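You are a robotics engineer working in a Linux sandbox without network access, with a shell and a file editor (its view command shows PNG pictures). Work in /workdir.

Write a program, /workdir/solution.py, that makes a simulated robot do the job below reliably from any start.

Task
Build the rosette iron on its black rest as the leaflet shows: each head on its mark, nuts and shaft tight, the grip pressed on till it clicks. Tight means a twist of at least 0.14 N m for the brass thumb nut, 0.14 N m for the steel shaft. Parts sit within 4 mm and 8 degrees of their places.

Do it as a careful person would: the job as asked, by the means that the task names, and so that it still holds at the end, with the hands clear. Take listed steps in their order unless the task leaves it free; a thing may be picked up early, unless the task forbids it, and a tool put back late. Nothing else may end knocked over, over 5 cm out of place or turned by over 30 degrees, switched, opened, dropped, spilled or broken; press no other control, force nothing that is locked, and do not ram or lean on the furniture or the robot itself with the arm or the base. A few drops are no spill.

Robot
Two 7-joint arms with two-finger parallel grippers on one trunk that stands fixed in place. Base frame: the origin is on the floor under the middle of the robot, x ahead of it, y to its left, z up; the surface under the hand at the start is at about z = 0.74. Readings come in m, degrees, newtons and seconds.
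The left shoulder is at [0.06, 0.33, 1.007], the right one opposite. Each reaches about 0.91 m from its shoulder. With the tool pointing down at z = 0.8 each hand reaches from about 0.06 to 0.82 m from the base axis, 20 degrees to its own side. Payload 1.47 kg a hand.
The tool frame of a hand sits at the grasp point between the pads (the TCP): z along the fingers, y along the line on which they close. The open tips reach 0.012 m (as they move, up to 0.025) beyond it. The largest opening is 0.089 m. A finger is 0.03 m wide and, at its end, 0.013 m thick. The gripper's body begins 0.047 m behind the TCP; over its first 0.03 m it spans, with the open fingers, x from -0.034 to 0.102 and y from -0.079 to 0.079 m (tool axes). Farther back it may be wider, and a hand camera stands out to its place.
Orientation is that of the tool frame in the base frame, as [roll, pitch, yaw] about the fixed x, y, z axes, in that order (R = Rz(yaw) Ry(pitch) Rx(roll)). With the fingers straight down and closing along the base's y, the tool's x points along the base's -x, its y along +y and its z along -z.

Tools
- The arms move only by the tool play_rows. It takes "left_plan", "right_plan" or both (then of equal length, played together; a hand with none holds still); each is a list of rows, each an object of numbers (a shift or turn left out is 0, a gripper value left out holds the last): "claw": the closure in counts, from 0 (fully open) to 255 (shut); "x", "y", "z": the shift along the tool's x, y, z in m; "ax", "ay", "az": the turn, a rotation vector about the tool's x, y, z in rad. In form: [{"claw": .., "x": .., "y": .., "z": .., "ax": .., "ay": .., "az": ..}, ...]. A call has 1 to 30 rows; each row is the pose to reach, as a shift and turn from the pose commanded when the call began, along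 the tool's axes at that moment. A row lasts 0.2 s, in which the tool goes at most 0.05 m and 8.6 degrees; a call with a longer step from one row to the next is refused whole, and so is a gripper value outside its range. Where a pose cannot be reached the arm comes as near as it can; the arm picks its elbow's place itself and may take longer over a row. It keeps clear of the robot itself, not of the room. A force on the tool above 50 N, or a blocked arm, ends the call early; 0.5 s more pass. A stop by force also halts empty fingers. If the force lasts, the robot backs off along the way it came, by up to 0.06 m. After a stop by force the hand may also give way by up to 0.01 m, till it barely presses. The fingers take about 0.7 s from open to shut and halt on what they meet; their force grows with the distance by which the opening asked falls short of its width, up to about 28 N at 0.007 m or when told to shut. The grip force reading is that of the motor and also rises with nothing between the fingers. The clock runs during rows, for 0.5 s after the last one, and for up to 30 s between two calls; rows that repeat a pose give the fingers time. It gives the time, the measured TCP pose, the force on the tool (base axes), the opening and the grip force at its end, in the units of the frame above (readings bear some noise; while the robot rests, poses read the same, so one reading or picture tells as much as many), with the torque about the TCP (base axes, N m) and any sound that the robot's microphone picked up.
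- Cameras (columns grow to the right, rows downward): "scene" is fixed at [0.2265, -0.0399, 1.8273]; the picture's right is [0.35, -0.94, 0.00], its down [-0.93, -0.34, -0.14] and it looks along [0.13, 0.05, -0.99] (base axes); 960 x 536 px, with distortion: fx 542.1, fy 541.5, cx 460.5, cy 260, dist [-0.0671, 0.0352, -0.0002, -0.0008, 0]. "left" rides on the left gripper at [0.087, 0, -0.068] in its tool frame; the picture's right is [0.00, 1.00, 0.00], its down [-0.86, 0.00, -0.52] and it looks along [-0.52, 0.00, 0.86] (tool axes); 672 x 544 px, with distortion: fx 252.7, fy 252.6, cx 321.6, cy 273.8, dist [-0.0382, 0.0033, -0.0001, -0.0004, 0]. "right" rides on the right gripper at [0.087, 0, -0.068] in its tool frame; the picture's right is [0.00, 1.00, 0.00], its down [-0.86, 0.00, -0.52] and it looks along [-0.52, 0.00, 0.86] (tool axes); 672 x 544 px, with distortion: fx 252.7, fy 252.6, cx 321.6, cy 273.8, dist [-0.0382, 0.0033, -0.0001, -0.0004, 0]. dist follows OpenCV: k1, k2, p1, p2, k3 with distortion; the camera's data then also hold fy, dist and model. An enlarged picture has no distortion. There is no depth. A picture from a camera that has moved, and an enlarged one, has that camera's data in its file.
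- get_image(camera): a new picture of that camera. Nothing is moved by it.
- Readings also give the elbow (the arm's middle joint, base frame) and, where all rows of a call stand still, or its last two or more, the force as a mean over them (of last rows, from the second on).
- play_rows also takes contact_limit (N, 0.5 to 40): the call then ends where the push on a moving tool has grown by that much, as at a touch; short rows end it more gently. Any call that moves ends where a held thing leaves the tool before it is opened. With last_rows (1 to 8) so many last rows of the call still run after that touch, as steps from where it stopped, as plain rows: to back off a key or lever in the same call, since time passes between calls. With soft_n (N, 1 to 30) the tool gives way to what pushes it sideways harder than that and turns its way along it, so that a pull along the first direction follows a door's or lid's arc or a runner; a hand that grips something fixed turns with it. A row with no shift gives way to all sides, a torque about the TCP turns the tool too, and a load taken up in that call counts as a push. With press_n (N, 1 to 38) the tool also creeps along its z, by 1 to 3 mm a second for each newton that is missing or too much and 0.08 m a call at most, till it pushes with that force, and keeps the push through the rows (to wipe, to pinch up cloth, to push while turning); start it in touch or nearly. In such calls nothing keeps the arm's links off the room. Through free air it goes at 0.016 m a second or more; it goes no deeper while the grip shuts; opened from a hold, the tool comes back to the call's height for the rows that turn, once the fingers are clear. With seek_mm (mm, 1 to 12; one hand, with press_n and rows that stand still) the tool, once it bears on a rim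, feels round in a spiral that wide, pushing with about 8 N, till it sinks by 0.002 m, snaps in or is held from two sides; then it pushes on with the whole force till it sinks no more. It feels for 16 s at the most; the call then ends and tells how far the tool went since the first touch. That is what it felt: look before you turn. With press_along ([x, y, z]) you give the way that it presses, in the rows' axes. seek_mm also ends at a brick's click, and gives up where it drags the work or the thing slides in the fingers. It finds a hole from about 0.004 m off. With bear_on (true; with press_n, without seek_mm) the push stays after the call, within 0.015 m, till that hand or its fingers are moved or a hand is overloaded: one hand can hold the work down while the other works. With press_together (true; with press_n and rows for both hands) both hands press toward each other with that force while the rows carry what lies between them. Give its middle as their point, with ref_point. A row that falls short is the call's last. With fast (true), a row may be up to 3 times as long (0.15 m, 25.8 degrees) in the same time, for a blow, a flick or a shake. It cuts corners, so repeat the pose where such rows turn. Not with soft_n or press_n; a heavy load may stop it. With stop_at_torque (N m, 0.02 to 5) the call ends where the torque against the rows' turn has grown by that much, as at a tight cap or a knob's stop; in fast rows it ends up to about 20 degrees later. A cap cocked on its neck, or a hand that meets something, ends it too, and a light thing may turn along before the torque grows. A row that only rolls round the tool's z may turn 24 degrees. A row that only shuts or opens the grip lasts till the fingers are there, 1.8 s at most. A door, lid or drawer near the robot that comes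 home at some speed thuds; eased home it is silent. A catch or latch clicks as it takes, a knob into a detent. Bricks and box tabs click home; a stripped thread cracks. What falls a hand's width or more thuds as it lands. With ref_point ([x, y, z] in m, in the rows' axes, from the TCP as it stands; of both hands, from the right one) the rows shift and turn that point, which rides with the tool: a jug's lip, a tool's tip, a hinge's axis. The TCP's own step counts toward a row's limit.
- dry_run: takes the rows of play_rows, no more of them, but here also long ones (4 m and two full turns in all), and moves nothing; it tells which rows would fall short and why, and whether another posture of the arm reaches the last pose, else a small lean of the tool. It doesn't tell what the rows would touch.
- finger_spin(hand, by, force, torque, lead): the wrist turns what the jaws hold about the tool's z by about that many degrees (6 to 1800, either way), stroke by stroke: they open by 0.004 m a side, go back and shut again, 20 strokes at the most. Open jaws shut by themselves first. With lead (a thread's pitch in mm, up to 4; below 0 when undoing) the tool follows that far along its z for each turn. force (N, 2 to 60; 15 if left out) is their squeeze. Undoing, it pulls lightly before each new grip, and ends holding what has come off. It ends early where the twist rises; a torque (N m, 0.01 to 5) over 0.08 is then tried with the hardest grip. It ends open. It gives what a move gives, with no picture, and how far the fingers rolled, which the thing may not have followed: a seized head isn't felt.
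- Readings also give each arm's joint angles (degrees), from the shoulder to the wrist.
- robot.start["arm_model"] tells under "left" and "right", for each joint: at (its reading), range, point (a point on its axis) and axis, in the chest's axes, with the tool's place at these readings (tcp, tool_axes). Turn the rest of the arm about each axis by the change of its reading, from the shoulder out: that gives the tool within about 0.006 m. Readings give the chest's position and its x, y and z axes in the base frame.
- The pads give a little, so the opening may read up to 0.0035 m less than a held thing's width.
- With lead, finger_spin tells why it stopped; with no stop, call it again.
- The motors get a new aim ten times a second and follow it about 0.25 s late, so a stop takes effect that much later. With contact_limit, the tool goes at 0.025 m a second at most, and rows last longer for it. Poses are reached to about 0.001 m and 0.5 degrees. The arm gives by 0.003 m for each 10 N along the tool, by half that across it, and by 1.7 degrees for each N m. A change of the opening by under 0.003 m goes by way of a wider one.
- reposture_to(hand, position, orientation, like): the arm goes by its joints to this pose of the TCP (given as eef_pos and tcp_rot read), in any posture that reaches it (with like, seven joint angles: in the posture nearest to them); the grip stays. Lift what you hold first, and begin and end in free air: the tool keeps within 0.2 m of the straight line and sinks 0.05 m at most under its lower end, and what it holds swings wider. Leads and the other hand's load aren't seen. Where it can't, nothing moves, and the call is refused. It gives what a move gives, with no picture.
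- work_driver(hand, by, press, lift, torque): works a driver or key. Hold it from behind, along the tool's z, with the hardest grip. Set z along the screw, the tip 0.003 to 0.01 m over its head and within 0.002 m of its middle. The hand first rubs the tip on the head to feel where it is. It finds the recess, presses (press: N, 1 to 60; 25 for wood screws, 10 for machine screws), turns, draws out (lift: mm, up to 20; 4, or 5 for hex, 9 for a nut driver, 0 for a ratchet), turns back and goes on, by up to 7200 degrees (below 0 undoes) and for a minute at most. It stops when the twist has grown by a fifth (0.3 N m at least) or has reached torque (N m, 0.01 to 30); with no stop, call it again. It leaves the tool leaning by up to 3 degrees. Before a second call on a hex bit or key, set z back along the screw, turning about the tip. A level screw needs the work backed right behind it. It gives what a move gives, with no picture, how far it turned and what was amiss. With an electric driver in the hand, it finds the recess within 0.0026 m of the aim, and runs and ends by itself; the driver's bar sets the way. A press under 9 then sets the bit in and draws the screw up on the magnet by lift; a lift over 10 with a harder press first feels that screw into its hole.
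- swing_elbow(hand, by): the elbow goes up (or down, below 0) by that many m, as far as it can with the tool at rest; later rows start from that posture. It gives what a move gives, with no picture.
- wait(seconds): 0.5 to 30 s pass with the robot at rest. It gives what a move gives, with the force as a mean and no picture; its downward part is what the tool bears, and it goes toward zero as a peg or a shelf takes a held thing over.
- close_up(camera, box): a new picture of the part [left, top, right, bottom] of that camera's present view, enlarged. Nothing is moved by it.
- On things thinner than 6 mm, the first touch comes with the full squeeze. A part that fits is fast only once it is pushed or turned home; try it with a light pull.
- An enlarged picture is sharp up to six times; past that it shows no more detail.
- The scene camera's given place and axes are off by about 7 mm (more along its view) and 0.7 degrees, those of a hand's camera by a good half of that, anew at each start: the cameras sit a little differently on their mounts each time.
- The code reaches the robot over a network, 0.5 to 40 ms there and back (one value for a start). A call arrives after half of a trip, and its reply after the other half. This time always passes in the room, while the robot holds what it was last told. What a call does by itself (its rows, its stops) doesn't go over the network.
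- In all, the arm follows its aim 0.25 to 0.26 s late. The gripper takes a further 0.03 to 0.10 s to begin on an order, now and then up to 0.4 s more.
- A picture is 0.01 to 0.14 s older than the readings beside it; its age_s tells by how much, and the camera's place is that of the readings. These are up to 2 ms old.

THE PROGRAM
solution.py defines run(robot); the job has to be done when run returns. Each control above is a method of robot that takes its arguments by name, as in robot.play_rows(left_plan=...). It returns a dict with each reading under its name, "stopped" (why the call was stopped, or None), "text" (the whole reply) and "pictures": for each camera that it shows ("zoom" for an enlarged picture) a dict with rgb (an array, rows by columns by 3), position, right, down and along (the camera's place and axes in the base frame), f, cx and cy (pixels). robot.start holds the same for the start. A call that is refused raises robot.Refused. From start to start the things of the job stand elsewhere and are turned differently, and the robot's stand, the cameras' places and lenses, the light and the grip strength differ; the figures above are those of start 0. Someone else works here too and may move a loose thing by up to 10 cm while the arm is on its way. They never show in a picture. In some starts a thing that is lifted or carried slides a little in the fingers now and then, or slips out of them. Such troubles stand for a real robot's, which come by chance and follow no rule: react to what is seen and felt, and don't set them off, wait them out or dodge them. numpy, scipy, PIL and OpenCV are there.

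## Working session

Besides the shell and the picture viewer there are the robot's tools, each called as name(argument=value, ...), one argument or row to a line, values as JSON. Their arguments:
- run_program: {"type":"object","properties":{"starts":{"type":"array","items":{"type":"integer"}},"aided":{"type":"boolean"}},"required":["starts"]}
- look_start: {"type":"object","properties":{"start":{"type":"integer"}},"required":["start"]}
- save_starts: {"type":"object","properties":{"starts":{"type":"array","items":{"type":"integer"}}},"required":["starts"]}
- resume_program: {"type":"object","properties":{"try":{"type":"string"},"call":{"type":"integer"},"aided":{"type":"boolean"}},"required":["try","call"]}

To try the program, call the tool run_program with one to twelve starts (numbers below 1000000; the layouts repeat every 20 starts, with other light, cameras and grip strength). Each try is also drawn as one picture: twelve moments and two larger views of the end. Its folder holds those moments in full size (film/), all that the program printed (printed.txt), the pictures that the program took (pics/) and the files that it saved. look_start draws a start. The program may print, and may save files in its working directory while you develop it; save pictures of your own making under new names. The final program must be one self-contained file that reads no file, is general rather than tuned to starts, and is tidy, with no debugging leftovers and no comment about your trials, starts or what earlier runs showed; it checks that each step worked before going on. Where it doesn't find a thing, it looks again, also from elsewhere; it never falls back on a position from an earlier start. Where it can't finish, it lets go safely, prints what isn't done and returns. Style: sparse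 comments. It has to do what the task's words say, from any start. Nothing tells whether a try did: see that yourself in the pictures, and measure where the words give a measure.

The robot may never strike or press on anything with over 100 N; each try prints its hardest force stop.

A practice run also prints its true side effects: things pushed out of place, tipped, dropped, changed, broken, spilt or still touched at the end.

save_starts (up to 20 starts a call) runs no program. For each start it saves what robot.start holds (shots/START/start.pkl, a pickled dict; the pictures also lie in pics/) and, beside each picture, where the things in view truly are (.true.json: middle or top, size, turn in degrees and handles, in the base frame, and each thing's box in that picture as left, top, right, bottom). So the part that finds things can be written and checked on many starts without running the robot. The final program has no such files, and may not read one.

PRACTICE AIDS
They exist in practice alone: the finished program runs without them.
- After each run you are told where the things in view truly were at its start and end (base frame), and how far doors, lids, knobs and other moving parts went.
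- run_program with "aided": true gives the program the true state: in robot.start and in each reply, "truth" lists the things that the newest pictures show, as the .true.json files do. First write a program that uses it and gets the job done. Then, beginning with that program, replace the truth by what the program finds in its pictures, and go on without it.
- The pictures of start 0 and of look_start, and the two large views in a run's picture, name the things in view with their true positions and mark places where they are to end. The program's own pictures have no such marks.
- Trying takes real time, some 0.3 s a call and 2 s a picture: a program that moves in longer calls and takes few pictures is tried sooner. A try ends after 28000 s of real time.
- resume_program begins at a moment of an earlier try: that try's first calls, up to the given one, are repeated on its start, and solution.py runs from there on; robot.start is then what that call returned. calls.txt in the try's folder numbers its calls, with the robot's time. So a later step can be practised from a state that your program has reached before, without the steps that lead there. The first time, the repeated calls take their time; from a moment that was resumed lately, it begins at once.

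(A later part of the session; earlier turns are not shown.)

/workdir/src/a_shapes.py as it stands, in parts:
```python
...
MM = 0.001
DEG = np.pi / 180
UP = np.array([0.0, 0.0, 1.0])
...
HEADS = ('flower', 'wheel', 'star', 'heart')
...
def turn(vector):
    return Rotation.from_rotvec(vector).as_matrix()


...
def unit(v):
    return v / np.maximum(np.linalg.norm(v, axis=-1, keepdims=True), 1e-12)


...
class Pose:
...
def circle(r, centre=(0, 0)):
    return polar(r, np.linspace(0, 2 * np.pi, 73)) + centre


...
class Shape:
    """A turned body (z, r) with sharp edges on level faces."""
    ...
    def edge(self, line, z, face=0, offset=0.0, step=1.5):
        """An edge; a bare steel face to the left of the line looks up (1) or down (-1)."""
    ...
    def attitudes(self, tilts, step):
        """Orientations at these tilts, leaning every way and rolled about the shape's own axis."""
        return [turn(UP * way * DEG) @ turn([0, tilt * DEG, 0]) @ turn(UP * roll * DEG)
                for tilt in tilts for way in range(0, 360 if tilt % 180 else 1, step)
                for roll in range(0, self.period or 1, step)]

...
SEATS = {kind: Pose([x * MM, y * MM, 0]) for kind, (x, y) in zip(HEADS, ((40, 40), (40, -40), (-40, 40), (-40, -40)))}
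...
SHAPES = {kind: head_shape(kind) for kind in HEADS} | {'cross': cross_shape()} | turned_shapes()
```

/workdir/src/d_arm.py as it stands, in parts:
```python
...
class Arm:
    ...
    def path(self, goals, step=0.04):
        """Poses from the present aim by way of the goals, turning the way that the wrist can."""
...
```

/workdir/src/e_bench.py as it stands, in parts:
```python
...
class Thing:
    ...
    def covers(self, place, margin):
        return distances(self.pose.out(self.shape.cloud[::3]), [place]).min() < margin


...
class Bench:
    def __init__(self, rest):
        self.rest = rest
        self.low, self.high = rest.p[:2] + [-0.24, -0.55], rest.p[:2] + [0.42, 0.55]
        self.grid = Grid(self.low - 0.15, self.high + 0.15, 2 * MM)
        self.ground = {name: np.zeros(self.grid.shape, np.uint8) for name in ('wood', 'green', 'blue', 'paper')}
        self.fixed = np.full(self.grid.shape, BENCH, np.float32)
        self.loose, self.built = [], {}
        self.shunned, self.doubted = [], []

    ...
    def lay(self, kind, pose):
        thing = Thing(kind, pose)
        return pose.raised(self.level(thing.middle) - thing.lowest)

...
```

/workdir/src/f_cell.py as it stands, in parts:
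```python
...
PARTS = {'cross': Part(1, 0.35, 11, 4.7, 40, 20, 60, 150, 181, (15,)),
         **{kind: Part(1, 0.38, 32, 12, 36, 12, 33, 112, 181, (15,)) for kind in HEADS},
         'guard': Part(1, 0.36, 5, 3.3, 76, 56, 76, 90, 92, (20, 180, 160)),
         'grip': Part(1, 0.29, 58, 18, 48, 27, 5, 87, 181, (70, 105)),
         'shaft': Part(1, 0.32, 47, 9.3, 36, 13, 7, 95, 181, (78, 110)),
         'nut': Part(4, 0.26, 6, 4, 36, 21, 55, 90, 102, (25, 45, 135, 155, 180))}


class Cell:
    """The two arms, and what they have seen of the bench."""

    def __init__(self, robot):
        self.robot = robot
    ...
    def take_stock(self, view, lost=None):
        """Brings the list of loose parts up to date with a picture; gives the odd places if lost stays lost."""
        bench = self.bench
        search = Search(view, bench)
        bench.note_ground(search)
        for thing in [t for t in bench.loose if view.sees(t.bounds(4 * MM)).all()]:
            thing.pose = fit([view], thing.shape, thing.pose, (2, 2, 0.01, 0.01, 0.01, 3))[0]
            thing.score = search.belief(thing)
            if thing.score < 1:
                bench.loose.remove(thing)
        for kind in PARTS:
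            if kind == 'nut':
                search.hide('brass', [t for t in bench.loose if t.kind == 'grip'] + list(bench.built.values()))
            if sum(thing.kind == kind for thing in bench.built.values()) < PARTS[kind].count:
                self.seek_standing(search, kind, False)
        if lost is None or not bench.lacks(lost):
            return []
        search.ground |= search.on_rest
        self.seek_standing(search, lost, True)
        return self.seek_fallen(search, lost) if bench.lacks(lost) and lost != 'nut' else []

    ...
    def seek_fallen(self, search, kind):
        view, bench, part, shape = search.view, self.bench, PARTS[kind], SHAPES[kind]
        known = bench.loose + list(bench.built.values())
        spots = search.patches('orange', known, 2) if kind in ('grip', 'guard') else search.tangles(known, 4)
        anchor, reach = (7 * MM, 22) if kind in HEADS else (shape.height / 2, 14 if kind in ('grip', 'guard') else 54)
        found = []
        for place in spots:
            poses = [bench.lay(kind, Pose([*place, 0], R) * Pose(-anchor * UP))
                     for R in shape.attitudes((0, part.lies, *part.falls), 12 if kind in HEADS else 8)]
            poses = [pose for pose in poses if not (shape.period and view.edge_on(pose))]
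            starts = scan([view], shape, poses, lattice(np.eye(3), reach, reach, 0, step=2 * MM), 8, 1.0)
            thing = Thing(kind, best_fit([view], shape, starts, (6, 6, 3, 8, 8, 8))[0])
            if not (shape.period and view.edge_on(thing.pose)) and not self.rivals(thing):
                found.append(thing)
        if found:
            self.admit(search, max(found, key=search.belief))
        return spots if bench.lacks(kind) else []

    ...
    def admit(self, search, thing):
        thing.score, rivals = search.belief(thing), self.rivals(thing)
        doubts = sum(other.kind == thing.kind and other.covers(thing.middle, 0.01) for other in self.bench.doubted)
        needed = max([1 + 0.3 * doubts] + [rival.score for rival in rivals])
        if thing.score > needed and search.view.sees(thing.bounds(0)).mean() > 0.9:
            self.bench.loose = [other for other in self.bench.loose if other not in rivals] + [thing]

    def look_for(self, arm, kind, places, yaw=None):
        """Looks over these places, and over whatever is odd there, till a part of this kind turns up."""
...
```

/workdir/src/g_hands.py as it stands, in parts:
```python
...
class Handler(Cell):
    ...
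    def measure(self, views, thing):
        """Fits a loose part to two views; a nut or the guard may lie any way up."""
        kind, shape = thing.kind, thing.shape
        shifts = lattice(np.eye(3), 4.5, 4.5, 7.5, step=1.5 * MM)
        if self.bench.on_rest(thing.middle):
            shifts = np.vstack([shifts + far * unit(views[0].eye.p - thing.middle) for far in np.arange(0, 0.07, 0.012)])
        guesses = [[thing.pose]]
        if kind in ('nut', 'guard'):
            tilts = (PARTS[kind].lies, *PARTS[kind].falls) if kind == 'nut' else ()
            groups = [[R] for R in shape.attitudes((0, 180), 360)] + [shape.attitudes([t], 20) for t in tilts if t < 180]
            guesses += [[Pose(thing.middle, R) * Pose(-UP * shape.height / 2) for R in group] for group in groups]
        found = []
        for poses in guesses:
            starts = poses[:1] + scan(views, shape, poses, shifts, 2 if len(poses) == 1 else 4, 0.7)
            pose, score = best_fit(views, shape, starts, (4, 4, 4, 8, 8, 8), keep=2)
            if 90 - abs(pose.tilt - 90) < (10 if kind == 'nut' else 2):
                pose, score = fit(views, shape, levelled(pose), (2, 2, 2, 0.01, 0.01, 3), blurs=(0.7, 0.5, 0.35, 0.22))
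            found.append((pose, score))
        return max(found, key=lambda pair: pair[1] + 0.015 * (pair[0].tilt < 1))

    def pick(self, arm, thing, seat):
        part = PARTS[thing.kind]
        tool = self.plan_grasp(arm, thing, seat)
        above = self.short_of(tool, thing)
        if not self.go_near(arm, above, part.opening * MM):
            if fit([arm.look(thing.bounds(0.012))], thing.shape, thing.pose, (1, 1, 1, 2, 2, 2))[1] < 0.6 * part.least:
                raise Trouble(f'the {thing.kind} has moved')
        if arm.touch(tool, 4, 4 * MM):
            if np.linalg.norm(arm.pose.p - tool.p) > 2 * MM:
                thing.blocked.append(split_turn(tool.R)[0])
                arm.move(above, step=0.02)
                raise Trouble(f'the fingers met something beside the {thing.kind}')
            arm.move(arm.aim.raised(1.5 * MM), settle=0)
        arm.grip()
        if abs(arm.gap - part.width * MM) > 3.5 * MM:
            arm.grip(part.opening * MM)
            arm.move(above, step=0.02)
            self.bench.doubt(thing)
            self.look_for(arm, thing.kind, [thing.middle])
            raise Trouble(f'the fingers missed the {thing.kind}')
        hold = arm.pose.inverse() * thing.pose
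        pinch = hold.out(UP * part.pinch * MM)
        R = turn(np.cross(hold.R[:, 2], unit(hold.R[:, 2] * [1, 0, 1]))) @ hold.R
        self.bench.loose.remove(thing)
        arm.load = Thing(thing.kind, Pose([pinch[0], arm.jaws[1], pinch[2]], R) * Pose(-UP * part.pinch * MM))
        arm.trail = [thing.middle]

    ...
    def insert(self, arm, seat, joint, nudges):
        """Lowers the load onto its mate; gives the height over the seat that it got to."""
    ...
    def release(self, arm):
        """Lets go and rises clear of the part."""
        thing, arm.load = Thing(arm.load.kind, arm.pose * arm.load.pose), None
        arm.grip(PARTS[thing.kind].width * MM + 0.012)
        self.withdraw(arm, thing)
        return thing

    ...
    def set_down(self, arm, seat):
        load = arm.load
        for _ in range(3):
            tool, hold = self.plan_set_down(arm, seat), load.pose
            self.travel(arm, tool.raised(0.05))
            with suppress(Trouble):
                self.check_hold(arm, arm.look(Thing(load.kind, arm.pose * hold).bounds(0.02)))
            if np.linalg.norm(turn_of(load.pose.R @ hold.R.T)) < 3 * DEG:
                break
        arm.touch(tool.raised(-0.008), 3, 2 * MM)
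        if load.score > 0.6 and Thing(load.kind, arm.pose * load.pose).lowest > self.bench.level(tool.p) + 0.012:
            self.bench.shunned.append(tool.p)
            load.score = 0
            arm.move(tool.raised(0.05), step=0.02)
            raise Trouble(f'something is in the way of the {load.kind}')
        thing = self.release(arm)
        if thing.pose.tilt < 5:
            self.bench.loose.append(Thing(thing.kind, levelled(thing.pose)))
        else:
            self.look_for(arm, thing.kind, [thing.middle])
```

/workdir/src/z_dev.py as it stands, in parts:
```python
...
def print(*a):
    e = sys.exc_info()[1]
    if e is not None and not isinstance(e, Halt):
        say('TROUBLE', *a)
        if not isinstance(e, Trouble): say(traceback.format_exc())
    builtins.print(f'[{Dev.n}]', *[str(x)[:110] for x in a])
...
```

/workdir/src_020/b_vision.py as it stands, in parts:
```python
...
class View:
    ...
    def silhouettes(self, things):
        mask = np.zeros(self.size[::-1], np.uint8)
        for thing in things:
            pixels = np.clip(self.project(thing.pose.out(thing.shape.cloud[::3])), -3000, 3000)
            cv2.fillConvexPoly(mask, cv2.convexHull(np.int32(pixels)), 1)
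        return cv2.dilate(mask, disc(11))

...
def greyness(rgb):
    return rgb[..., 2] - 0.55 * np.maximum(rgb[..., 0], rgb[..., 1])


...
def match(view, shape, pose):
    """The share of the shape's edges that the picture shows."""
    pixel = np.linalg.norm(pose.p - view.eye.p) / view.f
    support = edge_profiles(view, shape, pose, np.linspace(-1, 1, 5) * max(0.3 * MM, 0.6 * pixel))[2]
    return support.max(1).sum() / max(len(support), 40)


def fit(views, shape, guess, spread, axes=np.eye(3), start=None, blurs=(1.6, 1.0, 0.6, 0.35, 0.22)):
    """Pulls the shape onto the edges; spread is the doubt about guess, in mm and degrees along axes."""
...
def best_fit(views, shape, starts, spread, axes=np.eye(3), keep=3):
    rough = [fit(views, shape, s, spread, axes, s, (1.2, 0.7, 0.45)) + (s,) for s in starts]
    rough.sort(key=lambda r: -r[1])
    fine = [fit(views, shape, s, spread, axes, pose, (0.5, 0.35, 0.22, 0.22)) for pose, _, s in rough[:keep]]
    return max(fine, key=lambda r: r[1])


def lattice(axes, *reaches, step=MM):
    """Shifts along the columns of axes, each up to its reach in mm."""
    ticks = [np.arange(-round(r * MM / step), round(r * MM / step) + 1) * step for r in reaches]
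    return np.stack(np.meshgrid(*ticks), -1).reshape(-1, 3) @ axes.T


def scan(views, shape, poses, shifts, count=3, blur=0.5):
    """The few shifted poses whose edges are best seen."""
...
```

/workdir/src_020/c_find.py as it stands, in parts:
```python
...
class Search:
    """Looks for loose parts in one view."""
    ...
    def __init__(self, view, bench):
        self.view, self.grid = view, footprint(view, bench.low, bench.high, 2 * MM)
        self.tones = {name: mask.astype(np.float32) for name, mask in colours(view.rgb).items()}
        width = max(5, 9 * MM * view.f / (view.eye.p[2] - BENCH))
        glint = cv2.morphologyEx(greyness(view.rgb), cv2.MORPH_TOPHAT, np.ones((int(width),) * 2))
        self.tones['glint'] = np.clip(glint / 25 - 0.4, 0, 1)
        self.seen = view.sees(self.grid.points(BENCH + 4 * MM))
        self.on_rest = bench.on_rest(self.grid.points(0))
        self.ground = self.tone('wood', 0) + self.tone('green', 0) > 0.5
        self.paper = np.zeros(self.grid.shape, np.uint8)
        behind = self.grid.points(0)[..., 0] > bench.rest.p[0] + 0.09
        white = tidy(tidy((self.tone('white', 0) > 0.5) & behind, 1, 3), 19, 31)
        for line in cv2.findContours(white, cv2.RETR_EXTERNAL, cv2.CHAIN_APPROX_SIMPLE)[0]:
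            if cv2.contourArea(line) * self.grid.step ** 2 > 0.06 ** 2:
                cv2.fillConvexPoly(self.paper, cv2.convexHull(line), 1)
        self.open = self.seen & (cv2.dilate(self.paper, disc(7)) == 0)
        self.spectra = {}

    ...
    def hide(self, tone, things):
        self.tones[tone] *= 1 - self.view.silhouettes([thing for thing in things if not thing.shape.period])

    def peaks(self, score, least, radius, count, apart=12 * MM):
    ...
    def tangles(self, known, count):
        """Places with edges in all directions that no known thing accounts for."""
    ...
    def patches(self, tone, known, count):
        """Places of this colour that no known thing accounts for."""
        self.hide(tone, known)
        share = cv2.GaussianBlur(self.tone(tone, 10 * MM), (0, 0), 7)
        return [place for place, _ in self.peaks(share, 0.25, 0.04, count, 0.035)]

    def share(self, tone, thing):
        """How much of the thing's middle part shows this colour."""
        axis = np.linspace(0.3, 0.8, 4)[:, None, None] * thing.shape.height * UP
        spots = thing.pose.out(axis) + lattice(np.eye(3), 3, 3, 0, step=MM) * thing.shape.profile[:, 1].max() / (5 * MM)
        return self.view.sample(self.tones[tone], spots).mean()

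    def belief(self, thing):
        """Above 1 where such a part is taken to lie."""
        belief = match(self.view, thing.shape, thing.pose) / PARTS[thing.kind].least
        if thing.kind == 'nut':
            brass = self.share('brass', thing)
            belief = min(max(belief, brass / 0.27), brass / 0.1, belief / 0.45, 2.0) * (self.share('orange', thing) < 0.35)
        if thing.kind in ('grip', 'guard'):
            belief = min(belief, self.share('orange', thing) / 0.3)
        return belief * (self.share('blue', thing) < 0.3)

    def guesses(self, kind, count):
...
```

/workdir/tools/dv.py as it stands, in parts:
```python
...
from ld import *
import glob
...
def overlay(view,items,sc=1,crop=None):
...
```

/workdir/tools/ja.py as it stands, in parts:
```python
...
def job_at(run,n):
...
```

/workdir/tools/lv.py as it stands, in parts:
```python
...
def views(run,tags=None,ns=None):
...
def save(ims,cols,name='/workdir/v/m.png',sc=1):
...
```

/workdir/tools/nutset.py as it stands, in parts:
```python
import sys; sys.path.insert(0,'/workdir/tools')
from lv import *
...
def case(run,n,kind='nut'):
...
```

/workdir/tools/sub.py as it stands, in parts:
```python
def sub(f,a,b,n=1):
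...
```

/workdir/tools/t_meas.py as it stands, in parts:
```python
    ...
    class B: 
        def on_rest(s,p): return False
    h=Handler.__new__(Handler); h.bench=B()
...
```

View /workdir/v/m.png

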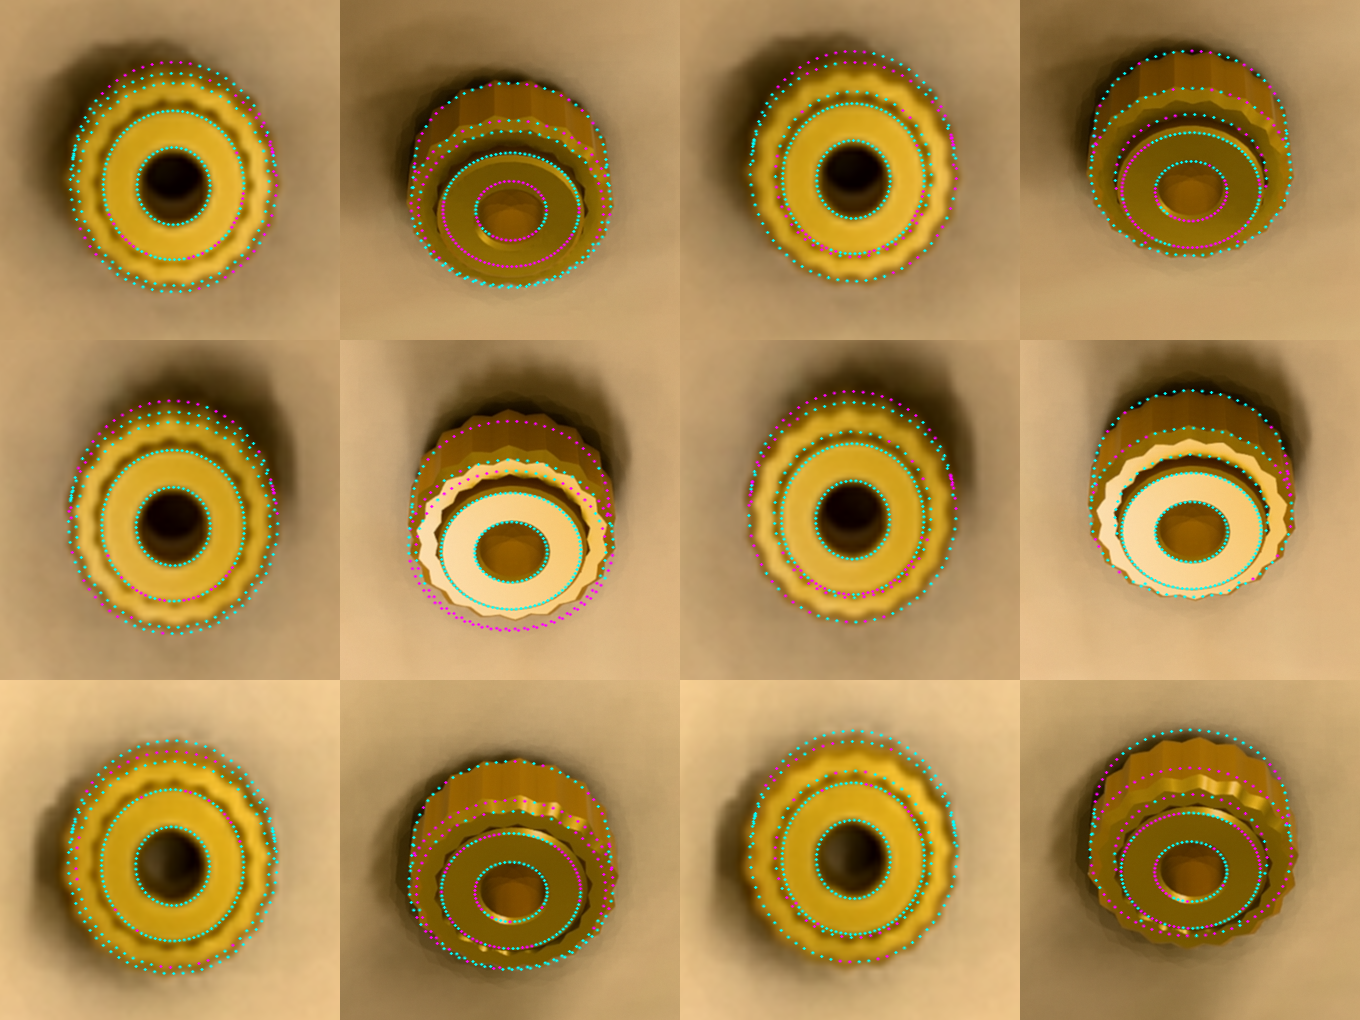

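```bash
cd /workdir && cat > /tmp/a.py <<'E'
import sys; sys.path.insert(0,'/workdir/tools')
from nutset import *
C=[(n,)+case('021_start66',n) for n in (288,300,436,256,359,374,468,495,532,550,622,1008)]
def model(rings):
    nut = Shape([(0, 7.3), (0.7, 8), (2.3, 8), (2.4, 9.8), (3.2, 10.6), (11.2, 10.6), (12, 9.8)], sides=(1, 11))
    for r,z,s in rings: nut.edge(circle(r),z,step=s)
    return nut
M={'old':SHAPES['nut'],
 'no8':model([(3.75,0,.5),(7.2,0,.5),(10.6,3.2,1),(10.6,11.2,1),(9.8,12,1),(9.8,2.4,1),(7.2,12,.5),(3.75,12,.5)]),
 'bore':model([(3.75,0,.25),(7.2,0,1),(10.4,3.2,.7),(10.4,11.2,.7),(7.2,12,1),(3.75,12,.25)]),
 }
for name,shape in M.items():
  for gain in (1,2.5):
    res=[]
    for n,V,t,tr in C:
        for v in V: v.cache={}; v.gain=v.d['gain']*gain
        s=[]
        for R in shape.attitudes((0,180),360):
            g=Pose(t.middle,R)*Pose(-UP*shape.height/2)
            starts=scan(V,shape,[g],lattice(np.eye(3),3,3,6,step=1*MM),3,0.5)
            pose,score=best_fit(V,shape,starts,(2,2,2,.01,.01,3),keep=2)
            s.append((score,match(V[1],shape,pose)))
        sg=1 if tr['tilt']<90 else -1
        res.append(f'{sg*(s[0][0]-s[1][0]):.2f}/{sg*(s[0][1]-s[1][1]):.2f}')
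    print(name,gain,' '.join(res))
E
timeout 500 python3 /tmp/a.py
```

```text
old 1 -0.02/-0.00 0.00/0.02 0.09/0.13 0.03/0.03 0.03/0.04 0.06/0.07 0.03/0.04 0.05/0.06 0.05/0.07 0.05/0.06 0.06/0.07 0.09/0.11
old 2.5 0.02/0.05 0.04/0.07 0.08/0.13 0.03/0.04 0.04/0.05 0.06/0.07 0.03/0.04 0.05/0.06 0.05/0.07 0.05/0.06 0.06/0.08 0.09/0.10
no8 1 -0.01/-0.01 -0.00/0.00 0.08/0.11 0.05/0.07 0.05/0.07 0.07/0.09 0.04/0.06 0.06/0.07 0.06/0.07 0.06/0.08 0.07/0.09 0.08/0.10
no8 2.5 0.02/0.03 0.02/0.04 0.07/0.10 0.06/0.07 0.06/0.08 0.06/0.08 0.05/0.06 0.06/0.08 0.07/0.09 0.07/0.08 0.08/0.10 0.07/0.10
bore 1 0.02/0.03 0.03/0.05 0.05/0.07 0.03/0.03 0.03/0.05 0.04/0.05 0.04/0.05 0.06/0.07 0.06/0.07 0.06/0.08 0.04/0.05 0.06/0.08
bore 2.5 0.02/0.03 0.05/0.07 0.05/0.07 0.02/0.03 0.03/0.05 0.04/0.05 0.04/0.05 0.06/0.08 0.05/0.06 0.06/0.08 0.05/0.05 0.06/0.07
```

```bash
cd /workdir && cat > /tmp/a.py <<'E'
import sys; sys.path.insert(0,'/workdir/tools')
from lv import *
V=[v for v in views('021_start66') if 195<=v.d['n']<=213]
print([(v.d['n'],v.d['tag']) for v in V])
ims=[]
for a,b in zip(V,V[1:]+V[-1:]):
    it=[(SHAPES[k],Pose(p,R)) for k,p,R,s in b.d['loose'] if k=='shaft']
    ims.append(overlay(a,it))
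save(ims[:9],3,sc=0.85)
E
timeout 100 python3 /tmp/a.py
```

```text
[(197, 'look_over'), (199, 'look_over'), (201, 'look_over'), (203, 'look_over'), (205, 'look_over'), (207, 'look_over'), (209, 'look_over'), (211, 'look_over'), (213, 'examine')]
```

View /workdir/v/m.png

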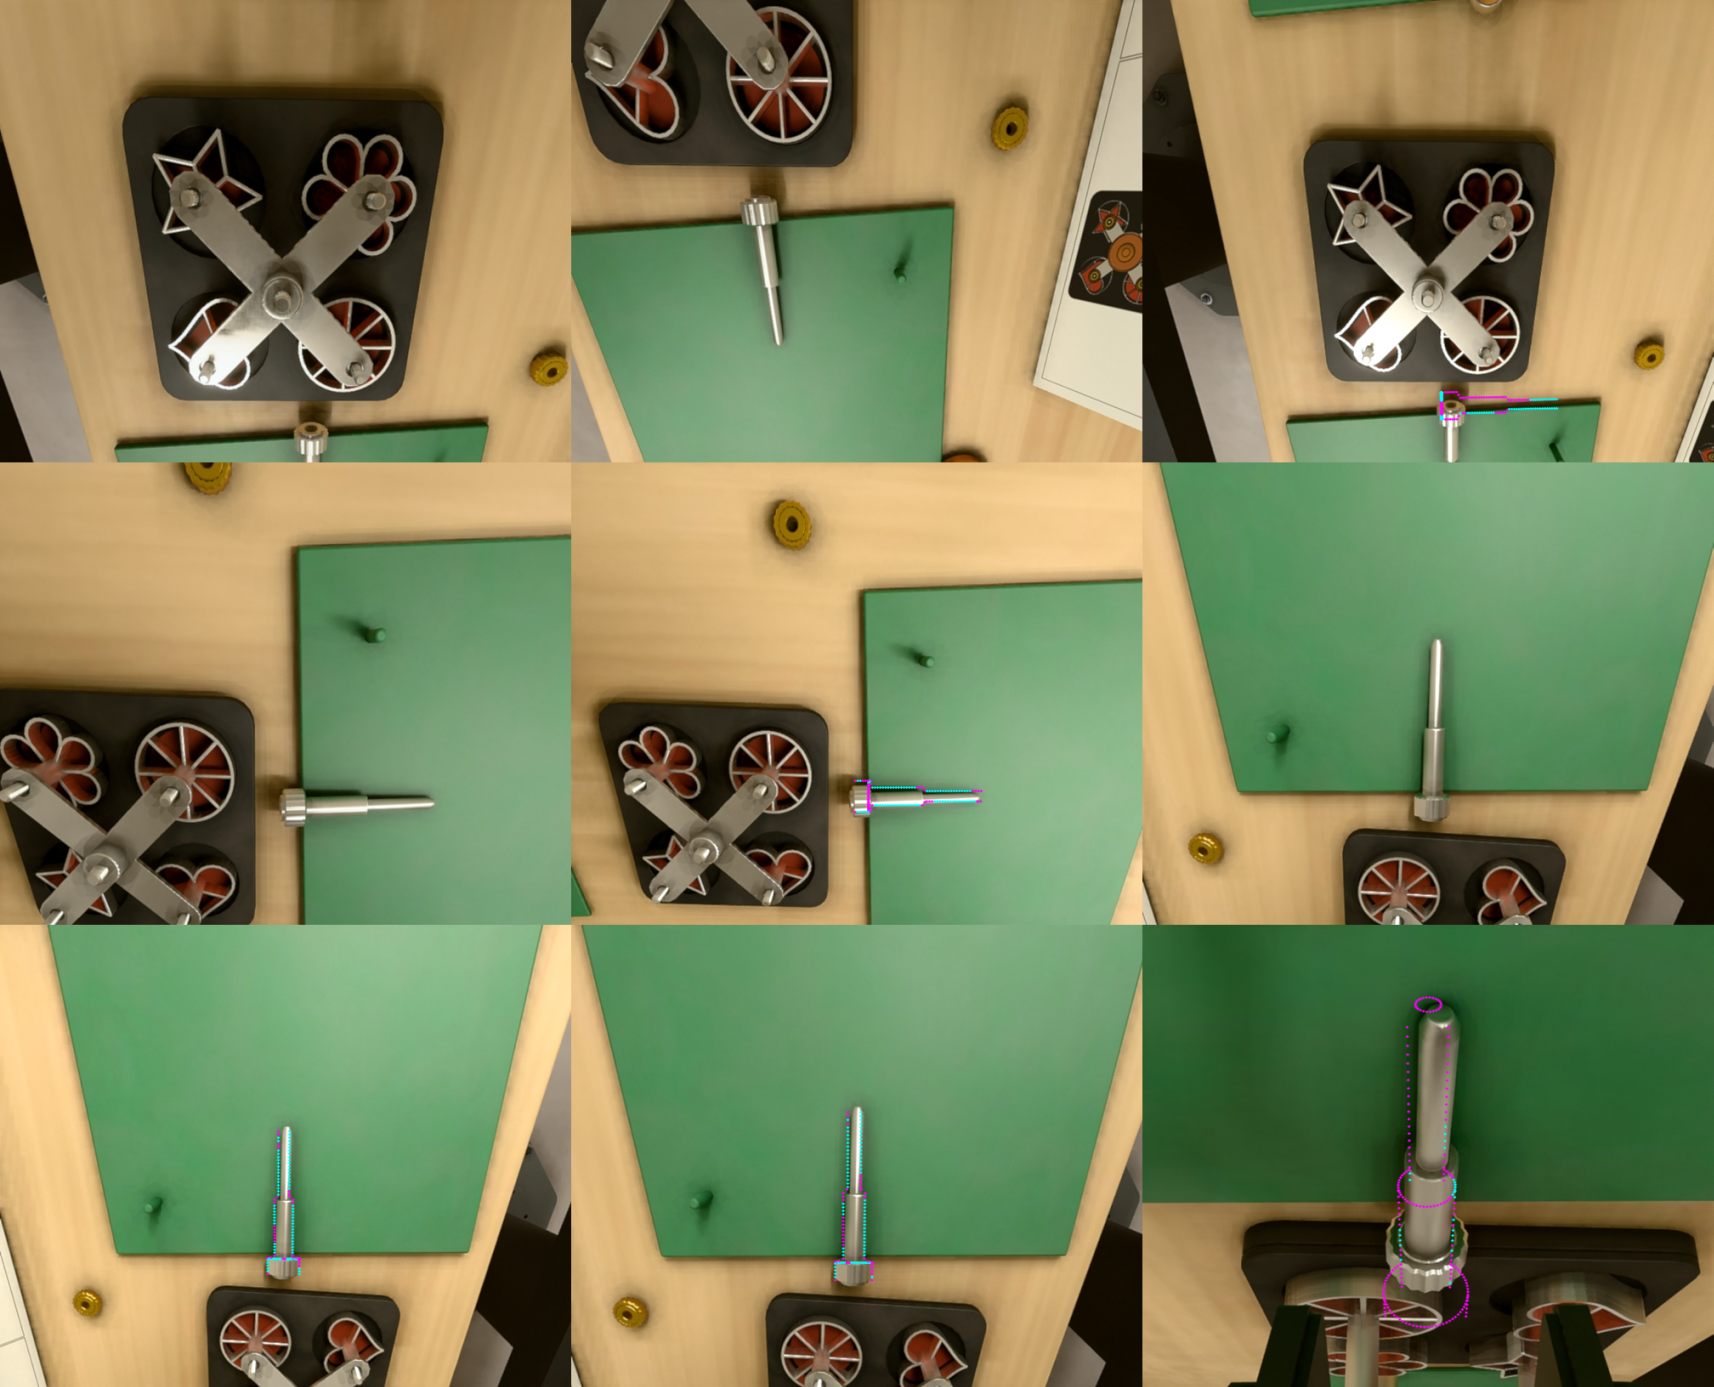

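```bash
cd /workdir && cat > /tmp/a.py <<'E'
import sys; sys.path.insert(0,'/workdir/tools')
from ja import *
j=job_at('021_start66',197)
ims=[]
for v in views('021_start66',None,[199,203,207]):
    s=Search(v,j.bench); known=j.bench.loose+list(j.bench.built.values())
    s.ground|=s.on_rest
    t0=time.time(); sp=s.tangles(known,4); print(v.d['n'],np.round(sp,3))
    j.bench.loose=[t for t in j.bench.loose if t.kind!='shaft']
    j.seek_fallen(s,'shaft'); print([(np.round(t.middle,3),round(t.pose.tilt),round(t.score,2)) for t in j.bench.loose if t.kind=='shaft'],time.time()-t0)
    j.bench.loose=[t for t in j.bench.loose if t.kind!='shaft']
    ims+=[v.picture['rgb'],np.uint8(np.dstack([s.tones['white'],s.tones['glint'],0*s.tones['glint']])*255),np.uint8(np.clip(np.dstack([greyness(v.rgb)]*3)*3+60,0,255))]
save(ims,3,sc=0.7)
E
timeout 200 python3 /tmp/a.py
```

```text
199 [[ 0.66  -0.117]
 [ 0.436 -0.117]
 [ 0.66  -0.163]
 [ 0.57  -0.299]]
[] 7.536898136138916
203 [[ 0.436 -0.119]
 [ 0.548 -0.119]
 [ 0.516 -0.157]]
[(array([ 0.427, -0.16 ,  0.765]), 85, np.float64(1.41))] 5.583332538604736
207 [[ 0.431 -0.123]
 [ 0.243 -0.157]
 [ 0.519 -0.153]
 [ 0.545 -0.123]]
[(array([ 0.478, -0.128,  0.757]), 89, np.float64(1.24))] 6.57543683052063
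```

View /workdir/v/m.png

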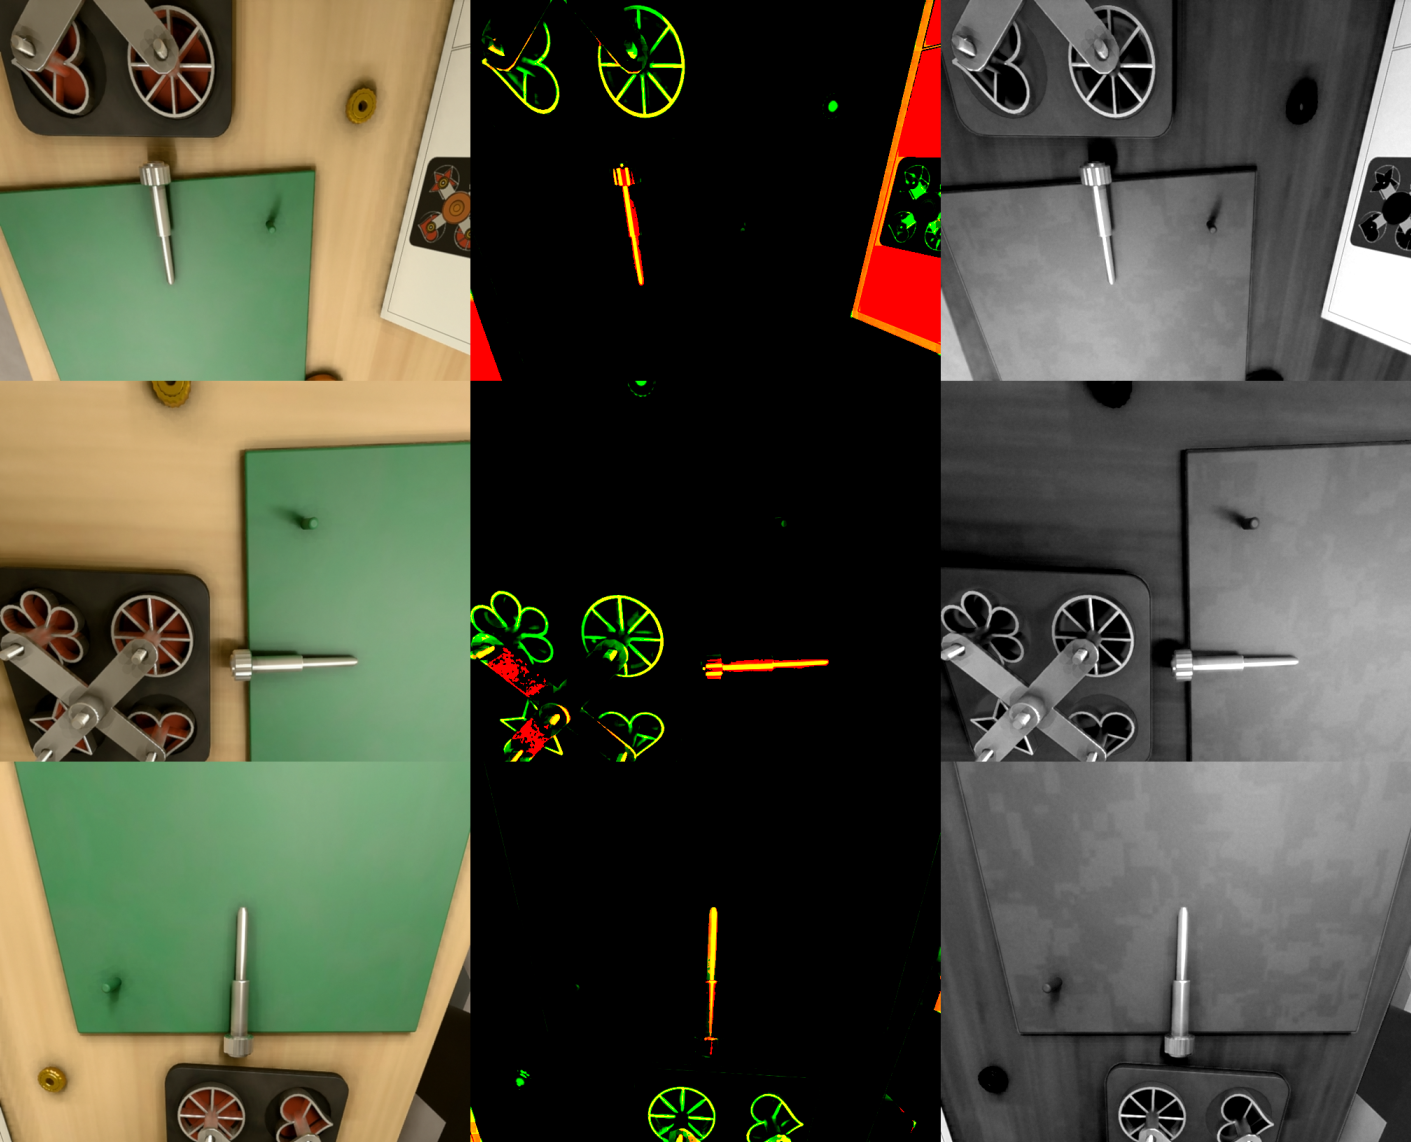

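```bash
cd /workdir && cat tools/sub.py && cat > /tmp/e.py <<'E'
import sys; sys.path.insert(0,'/workdir/tools')
from sub import *
sub('c_find.py',"""        self.tones['glint'] = np.clip(glint / 25 - 0.4, 0, 1)
""","""        self.tones['glint'] = np.clip(glint / 25 - 0.4, 0, 1)
        marks = view.silhouettes([Thing(kind, bench.rest * seat) for kind, seat in SEATS.items()])
        self.tones['orange'] *= 1 - self.tones['red'] * marks
""")
sub('c_find.py',"""        self.tones[tone] *= 1 - self.view.silhouettes([thing for thing in things if not thing.shape.period])
""","""        solid = [thing for thing in things if tone == 'glint' or not thing.shape.period]
        self.tones[tone] *= 1 - self.view.silhouettes(solid)
""")
sub('c_find.py',"""        return [place for place, _ in self.peaks(share, 0.25, 0.04, count, 0.035)]""",
"""        return [place for place, _ in self.peaks(share, 0.03 if tone == 'glint' else 0.25, 0.04, count, 0.035)]""")
sub('c_find.py',"""        return belief * (self.share('blue', thing) < 0.3)""",
"""        if thing.kind == 'shaft' and thing.pose.tilt > 30:
            belief = min(belief, self.share('glint', thing) / 0.06)
        return belief * (self.share('blue', thing) < 0.3)""")
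sub('f_cell.py',"""        spots = search.patches('orange', known, 2) if kind in ('grip', 'guard') else search.tangles(known, 4)
        anchor, reach = (7 * MM, 22) if kind in HEADS else (shape.height / 2, 14 if kind in ('grip', 'guard') else 54)
        found = []
        for place in spots:
            poses = [bench.lay(kind, Pose([*place, 0], R) * Pose(-anchor * UP))
                     for R in shape.attitudes((0, part.lies, *part.falls), 12 if kind in HEADS else 8)]
""","""        spots = search.patches(Search.DISCS[kind][0], known, 3) if kind in Search.DISCS else search.tangles(known, 4)
        anchors, reach = ANCHORS[kind]
        attitudes = shape.attitudes((0, part.lies, *part.falls), 12 if kind in HEADS else 8)
        found = []
        for place in spots:
            poses = [bench.lay(kind, Pose([*place, 0], R) * Pose(-z * MM * UP)) for R, z in product(attitudes, anchors)]
""")
sub('f_cell.py',"""(25, 45, 135, 155, 180))}

""","""(25, 45, 135, 155, 180))}

# where along its axis a fallen part catches the eye, and how far from there it is sought, in mm
ANCHORS = {**dict.fromkeys(HEADS, ([7], 22)), 'cross': ([15], 54), 'guard': ([5], 14), 'grip': ([42], 14),
           'shaft': (range(14, 90, 14), 8)}

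""")
sub('f_cell.py',"""            thing.pose = fit([view], thing.shape, thing.pose, (2, 2, 0.01, 0.01, 0.01, 3))[0]
""","""            spread = (2, 2, 0.01, 0.01, 0.01, 3) if thing.pose.tilt < 30 else (3, 3, 3, 4, 4, 4)
            thing.pose = fit([view], thing.shape, thing.pose, spread)[0]
""")
sub('g_hands.py',"""        shifts = lattice(np.eye(3), 4.5, 4.5, 7.5, step=1.5 * MM)
""","""        shifts = lattice(np.eye(3), 7.5, 7.5, 7.5, step=1.5 * MM)
""")
sub('g_hands.py',"""        found = []
        for poses in guesses:
            starts = poses[:1] + scan(""","""        elif thing.pose.tilt > 30:
            hinge = unit(np.cross(UP, thing.pose.R[:, 2]))
            lying = turn(hinge * (PARTS[kind].lies - thing.pose.tilt) * DEG) @ thing.pose.R
            guesses.append([Pose(thing.middle, lying) * Pose(-UP * shape.height / 2)])
        found = []
        for poses in guesses:
            starts = poses[:1] + scan(""")
sub('g_hands.py',"""        return max(found, key=lambda pair: pair[1] + 0.015 * (pair[0].tilt < 1))
""","""        expected = 180 * any(thing.covers(place, 0.01) for place in self.bench.overturned)
        return max(found, key=lambda pair: pair[1] + 0.025 * (abs(pair[0].tilt - expected) < 1))
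""")
sub('g_hands.py',"""        self.bench.loose.remove(thing)
        arm.load = Thing(""","""        self.bench.loose = [other for other in self.bench.loose
                            if other is not thing and (other.kind != thing.kind or part.count > 1)]
        arm.load = Thing(""")
sub('g_hands.py',"""        thing = self.release(arm)
        if thing.pose.tilt < 5:
""","""        thing = self.release(arm)
        self.bench.overturned = [thing.middle] * bool(thing.pose.tilt > PARTS[thing.kind].overturns)
        if thing.pose.tilt < 5:
""")
sub('e_bench.py',"self.shunned, self.doubted = [], []","self.shunned, self.doubted, self.overturned = [], [], []")
E
python3 /tmp/e.py; sed -i 's/        def on_rest(s,p): return False/        overturned=[]\n        def on_rest(s,p): return False/' tools/t_meas.py
cat > /tmp/a.py <<'E'
import sys; sys.path.insert(0,'/workdir/tools')
from ja import *
j=job_at('021_start66',197)
for kind,ns in (('shaft',[197,199,201,203,205,207,209,211,183,185,238,240]),('grip',[323,326,328,330,332,334,336,347,349,351])):
  for v in views('021_start66',['look_over'],ns):
    j.bench.loose=[t for t in j.bench.loose if t.kind!=kind]
    t0=time.time(); odd=j.take_stock(v,kind); print(kind,v.d['n'],[(np.round(t.middle,3),round(t.pose.tilt),round(t.score,2)) for t in j.bench.loose if t.kind==kind],np.round(odd,3).tolist(),round(time.time()-t0))
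E
timeout 500 python3 /tmp/a.py;  timeout 200 python3 tools/t_meas.py 021_start66 nut 269 451;  timeout 200 python3 tools/t_meas.py 021_start66 shaft 213
```

```text
def sub(f,a,b,n=1):
    f='/workdir/src/'+f
    s=open(f).read(); assert s.count(a)==n,(f,a,s.count(a)); open(f,'w').write(s.replace(a,b))
def between(f,a,b,new):
    f='/workdir/src/'+f
    s=open(f).read(); i=s.index(a); j=s.index(b,i) if b else len(s); open(f,'w').write(s[:i]+new+s[j:])
shaft 183 [] [[0.334, -0.128]] 3
shaft 185 [(array([ 0.491, -0.176,  0.792]), 1, np.float64(1.31))] [] 1
shaft 197 [] [[0.42, -0.127]] 3
shaft 199 [(array([ 0.424, -0.144,  0.757]), 90, np.float64(1.54))] [] 6
shaft 201 [] [[0.42, -0.135]] 2
shaft 203 [(array([ 0.427, -0.147,  0.765]), 83, np.float64(1.31))] [] 2
shaft 205 [(array([ 0.42 , -0.144,  0.752]), 93, np.float64(1.53))] [] 2
shaft 207 [(array([ 0.422, -0.15 ,  0.761]), 112, np.float64(1.37))] [] 3
shaft 209 [] [[0.424, -0.186], [0.636, -0.094], [0.636, -0.042]] 8
shaft 211 [(array([ 0.422, -0.153,  0.759]), 113, np.float64(1.36))] [] 3
shaft 238 [] [] 1
shaft 240 [(array([ 0.404, -0.165,  0.801]), 1, np.float64(1.13))] [] 1
grip 323 [] [[0.49, 0.098]] 1
grip 326 [] [] 1
grip 328 [] [] 0
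grip 330 [] [] 1
grip 332 [] [] 1
grip 334 [] [] 1
grip 336 [] [] 1
grip 347 [] [] 1
grip 349 [] [[0.49, 0.101]] 2
grip 351 [] [[0.496, 0.101]] 2
269 ['look_over', 'examine'] guess [ 574.2 -425.5  749.9] 0 -> [ 576.  -426.3  751.5] 76 0.26 truth [0.574, -0.432, 0.75] 90 5.8s
451 ['look_over', 'examine'] guess [ 625.6 -467.7  750.1] 0 -> [ 622.3 -471.4  749. ] 91 0.39 truth [0.623, -0.472, 0.75] 90 5.1s
213 ['look_over', 'examine'] guess [ 422.9 -163.6  765.9] 107 -> [ 421.7 -161.6  757.3] 102 0.43 truth [0.422, -0.16, 0.756] 95 0.6s
```

```bash
cd /workdir && cat > /tmp/a.py <<'E'
import sys; sys.path.insert(0,'/workdir/tools')
from nutset import *
ims=[]
shape=SHAPES['shaft']
VV=list(views('021_start66',None,[199,203,207,209,211,213]))
R=turn(UP*-90*DEG)@turn([0,95*DEG,0]); g=Pose([0.422,-0.16,0.756],R)*Pose(-UP*shape.height/2)
pose,s=fit(VV,shape,g,(2,2,2,3,3,3)); print(Thing('shaft',pose).middle,pose.tilt,s)
for v in VV:
    print(v.d['n'],match(v,shape,pose)); ims.append(overlay(v,[(shape,pose)],2 if v.d['n']<213 else 1,450))
V,t,tr=case('021_start66',269); shape=SHAPES['nut']
best=[]
for R in shape.attitudes([90],10):
    g=Pose(tr['centre'],R)*Pose(-UP*shape.height/2)
    best.append(fit(V,shape,g,(1,1,1,4,4,4)))
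best.sort(key=lambda p:-p[1]); print([(round(s,2),np.round(p.R[:,2],2)) for p,s in best[:5]])
for v in V:
    sc=max(1,int(round(260/(v.f*0.03/np.linalg.norm(v.eye.p-best[0][0].p))))); ims.append(overlay(v,[(shape,best[0][0])],sc,450))
save(ims,4)
E
timeout 500 python3 /tmp/a.py
```

```text
[ 0.422 -0.16   0.752] 99.37114429875963 0.37265105290632866
199 0.29951729650883957
203 0.30636450696114115
207 0.48933949271022575
209 0.3993160488668123
211 0.48286611316693984
213 0.30364301452882897
[(np.float64(0.44), array([-1.  ,  0.1 ,  0.01])), (np.float64(0.44), array([-0.99,  0.1 ,  0.01])), (np.float64(0.44), array([-1.  ,  0.09,  0.01])), (np.float64(0.43), array([-0.99,  0.11,  0.01])), (np.float64(0.41), array([-0.99,  0.13,  0.02]))]
```

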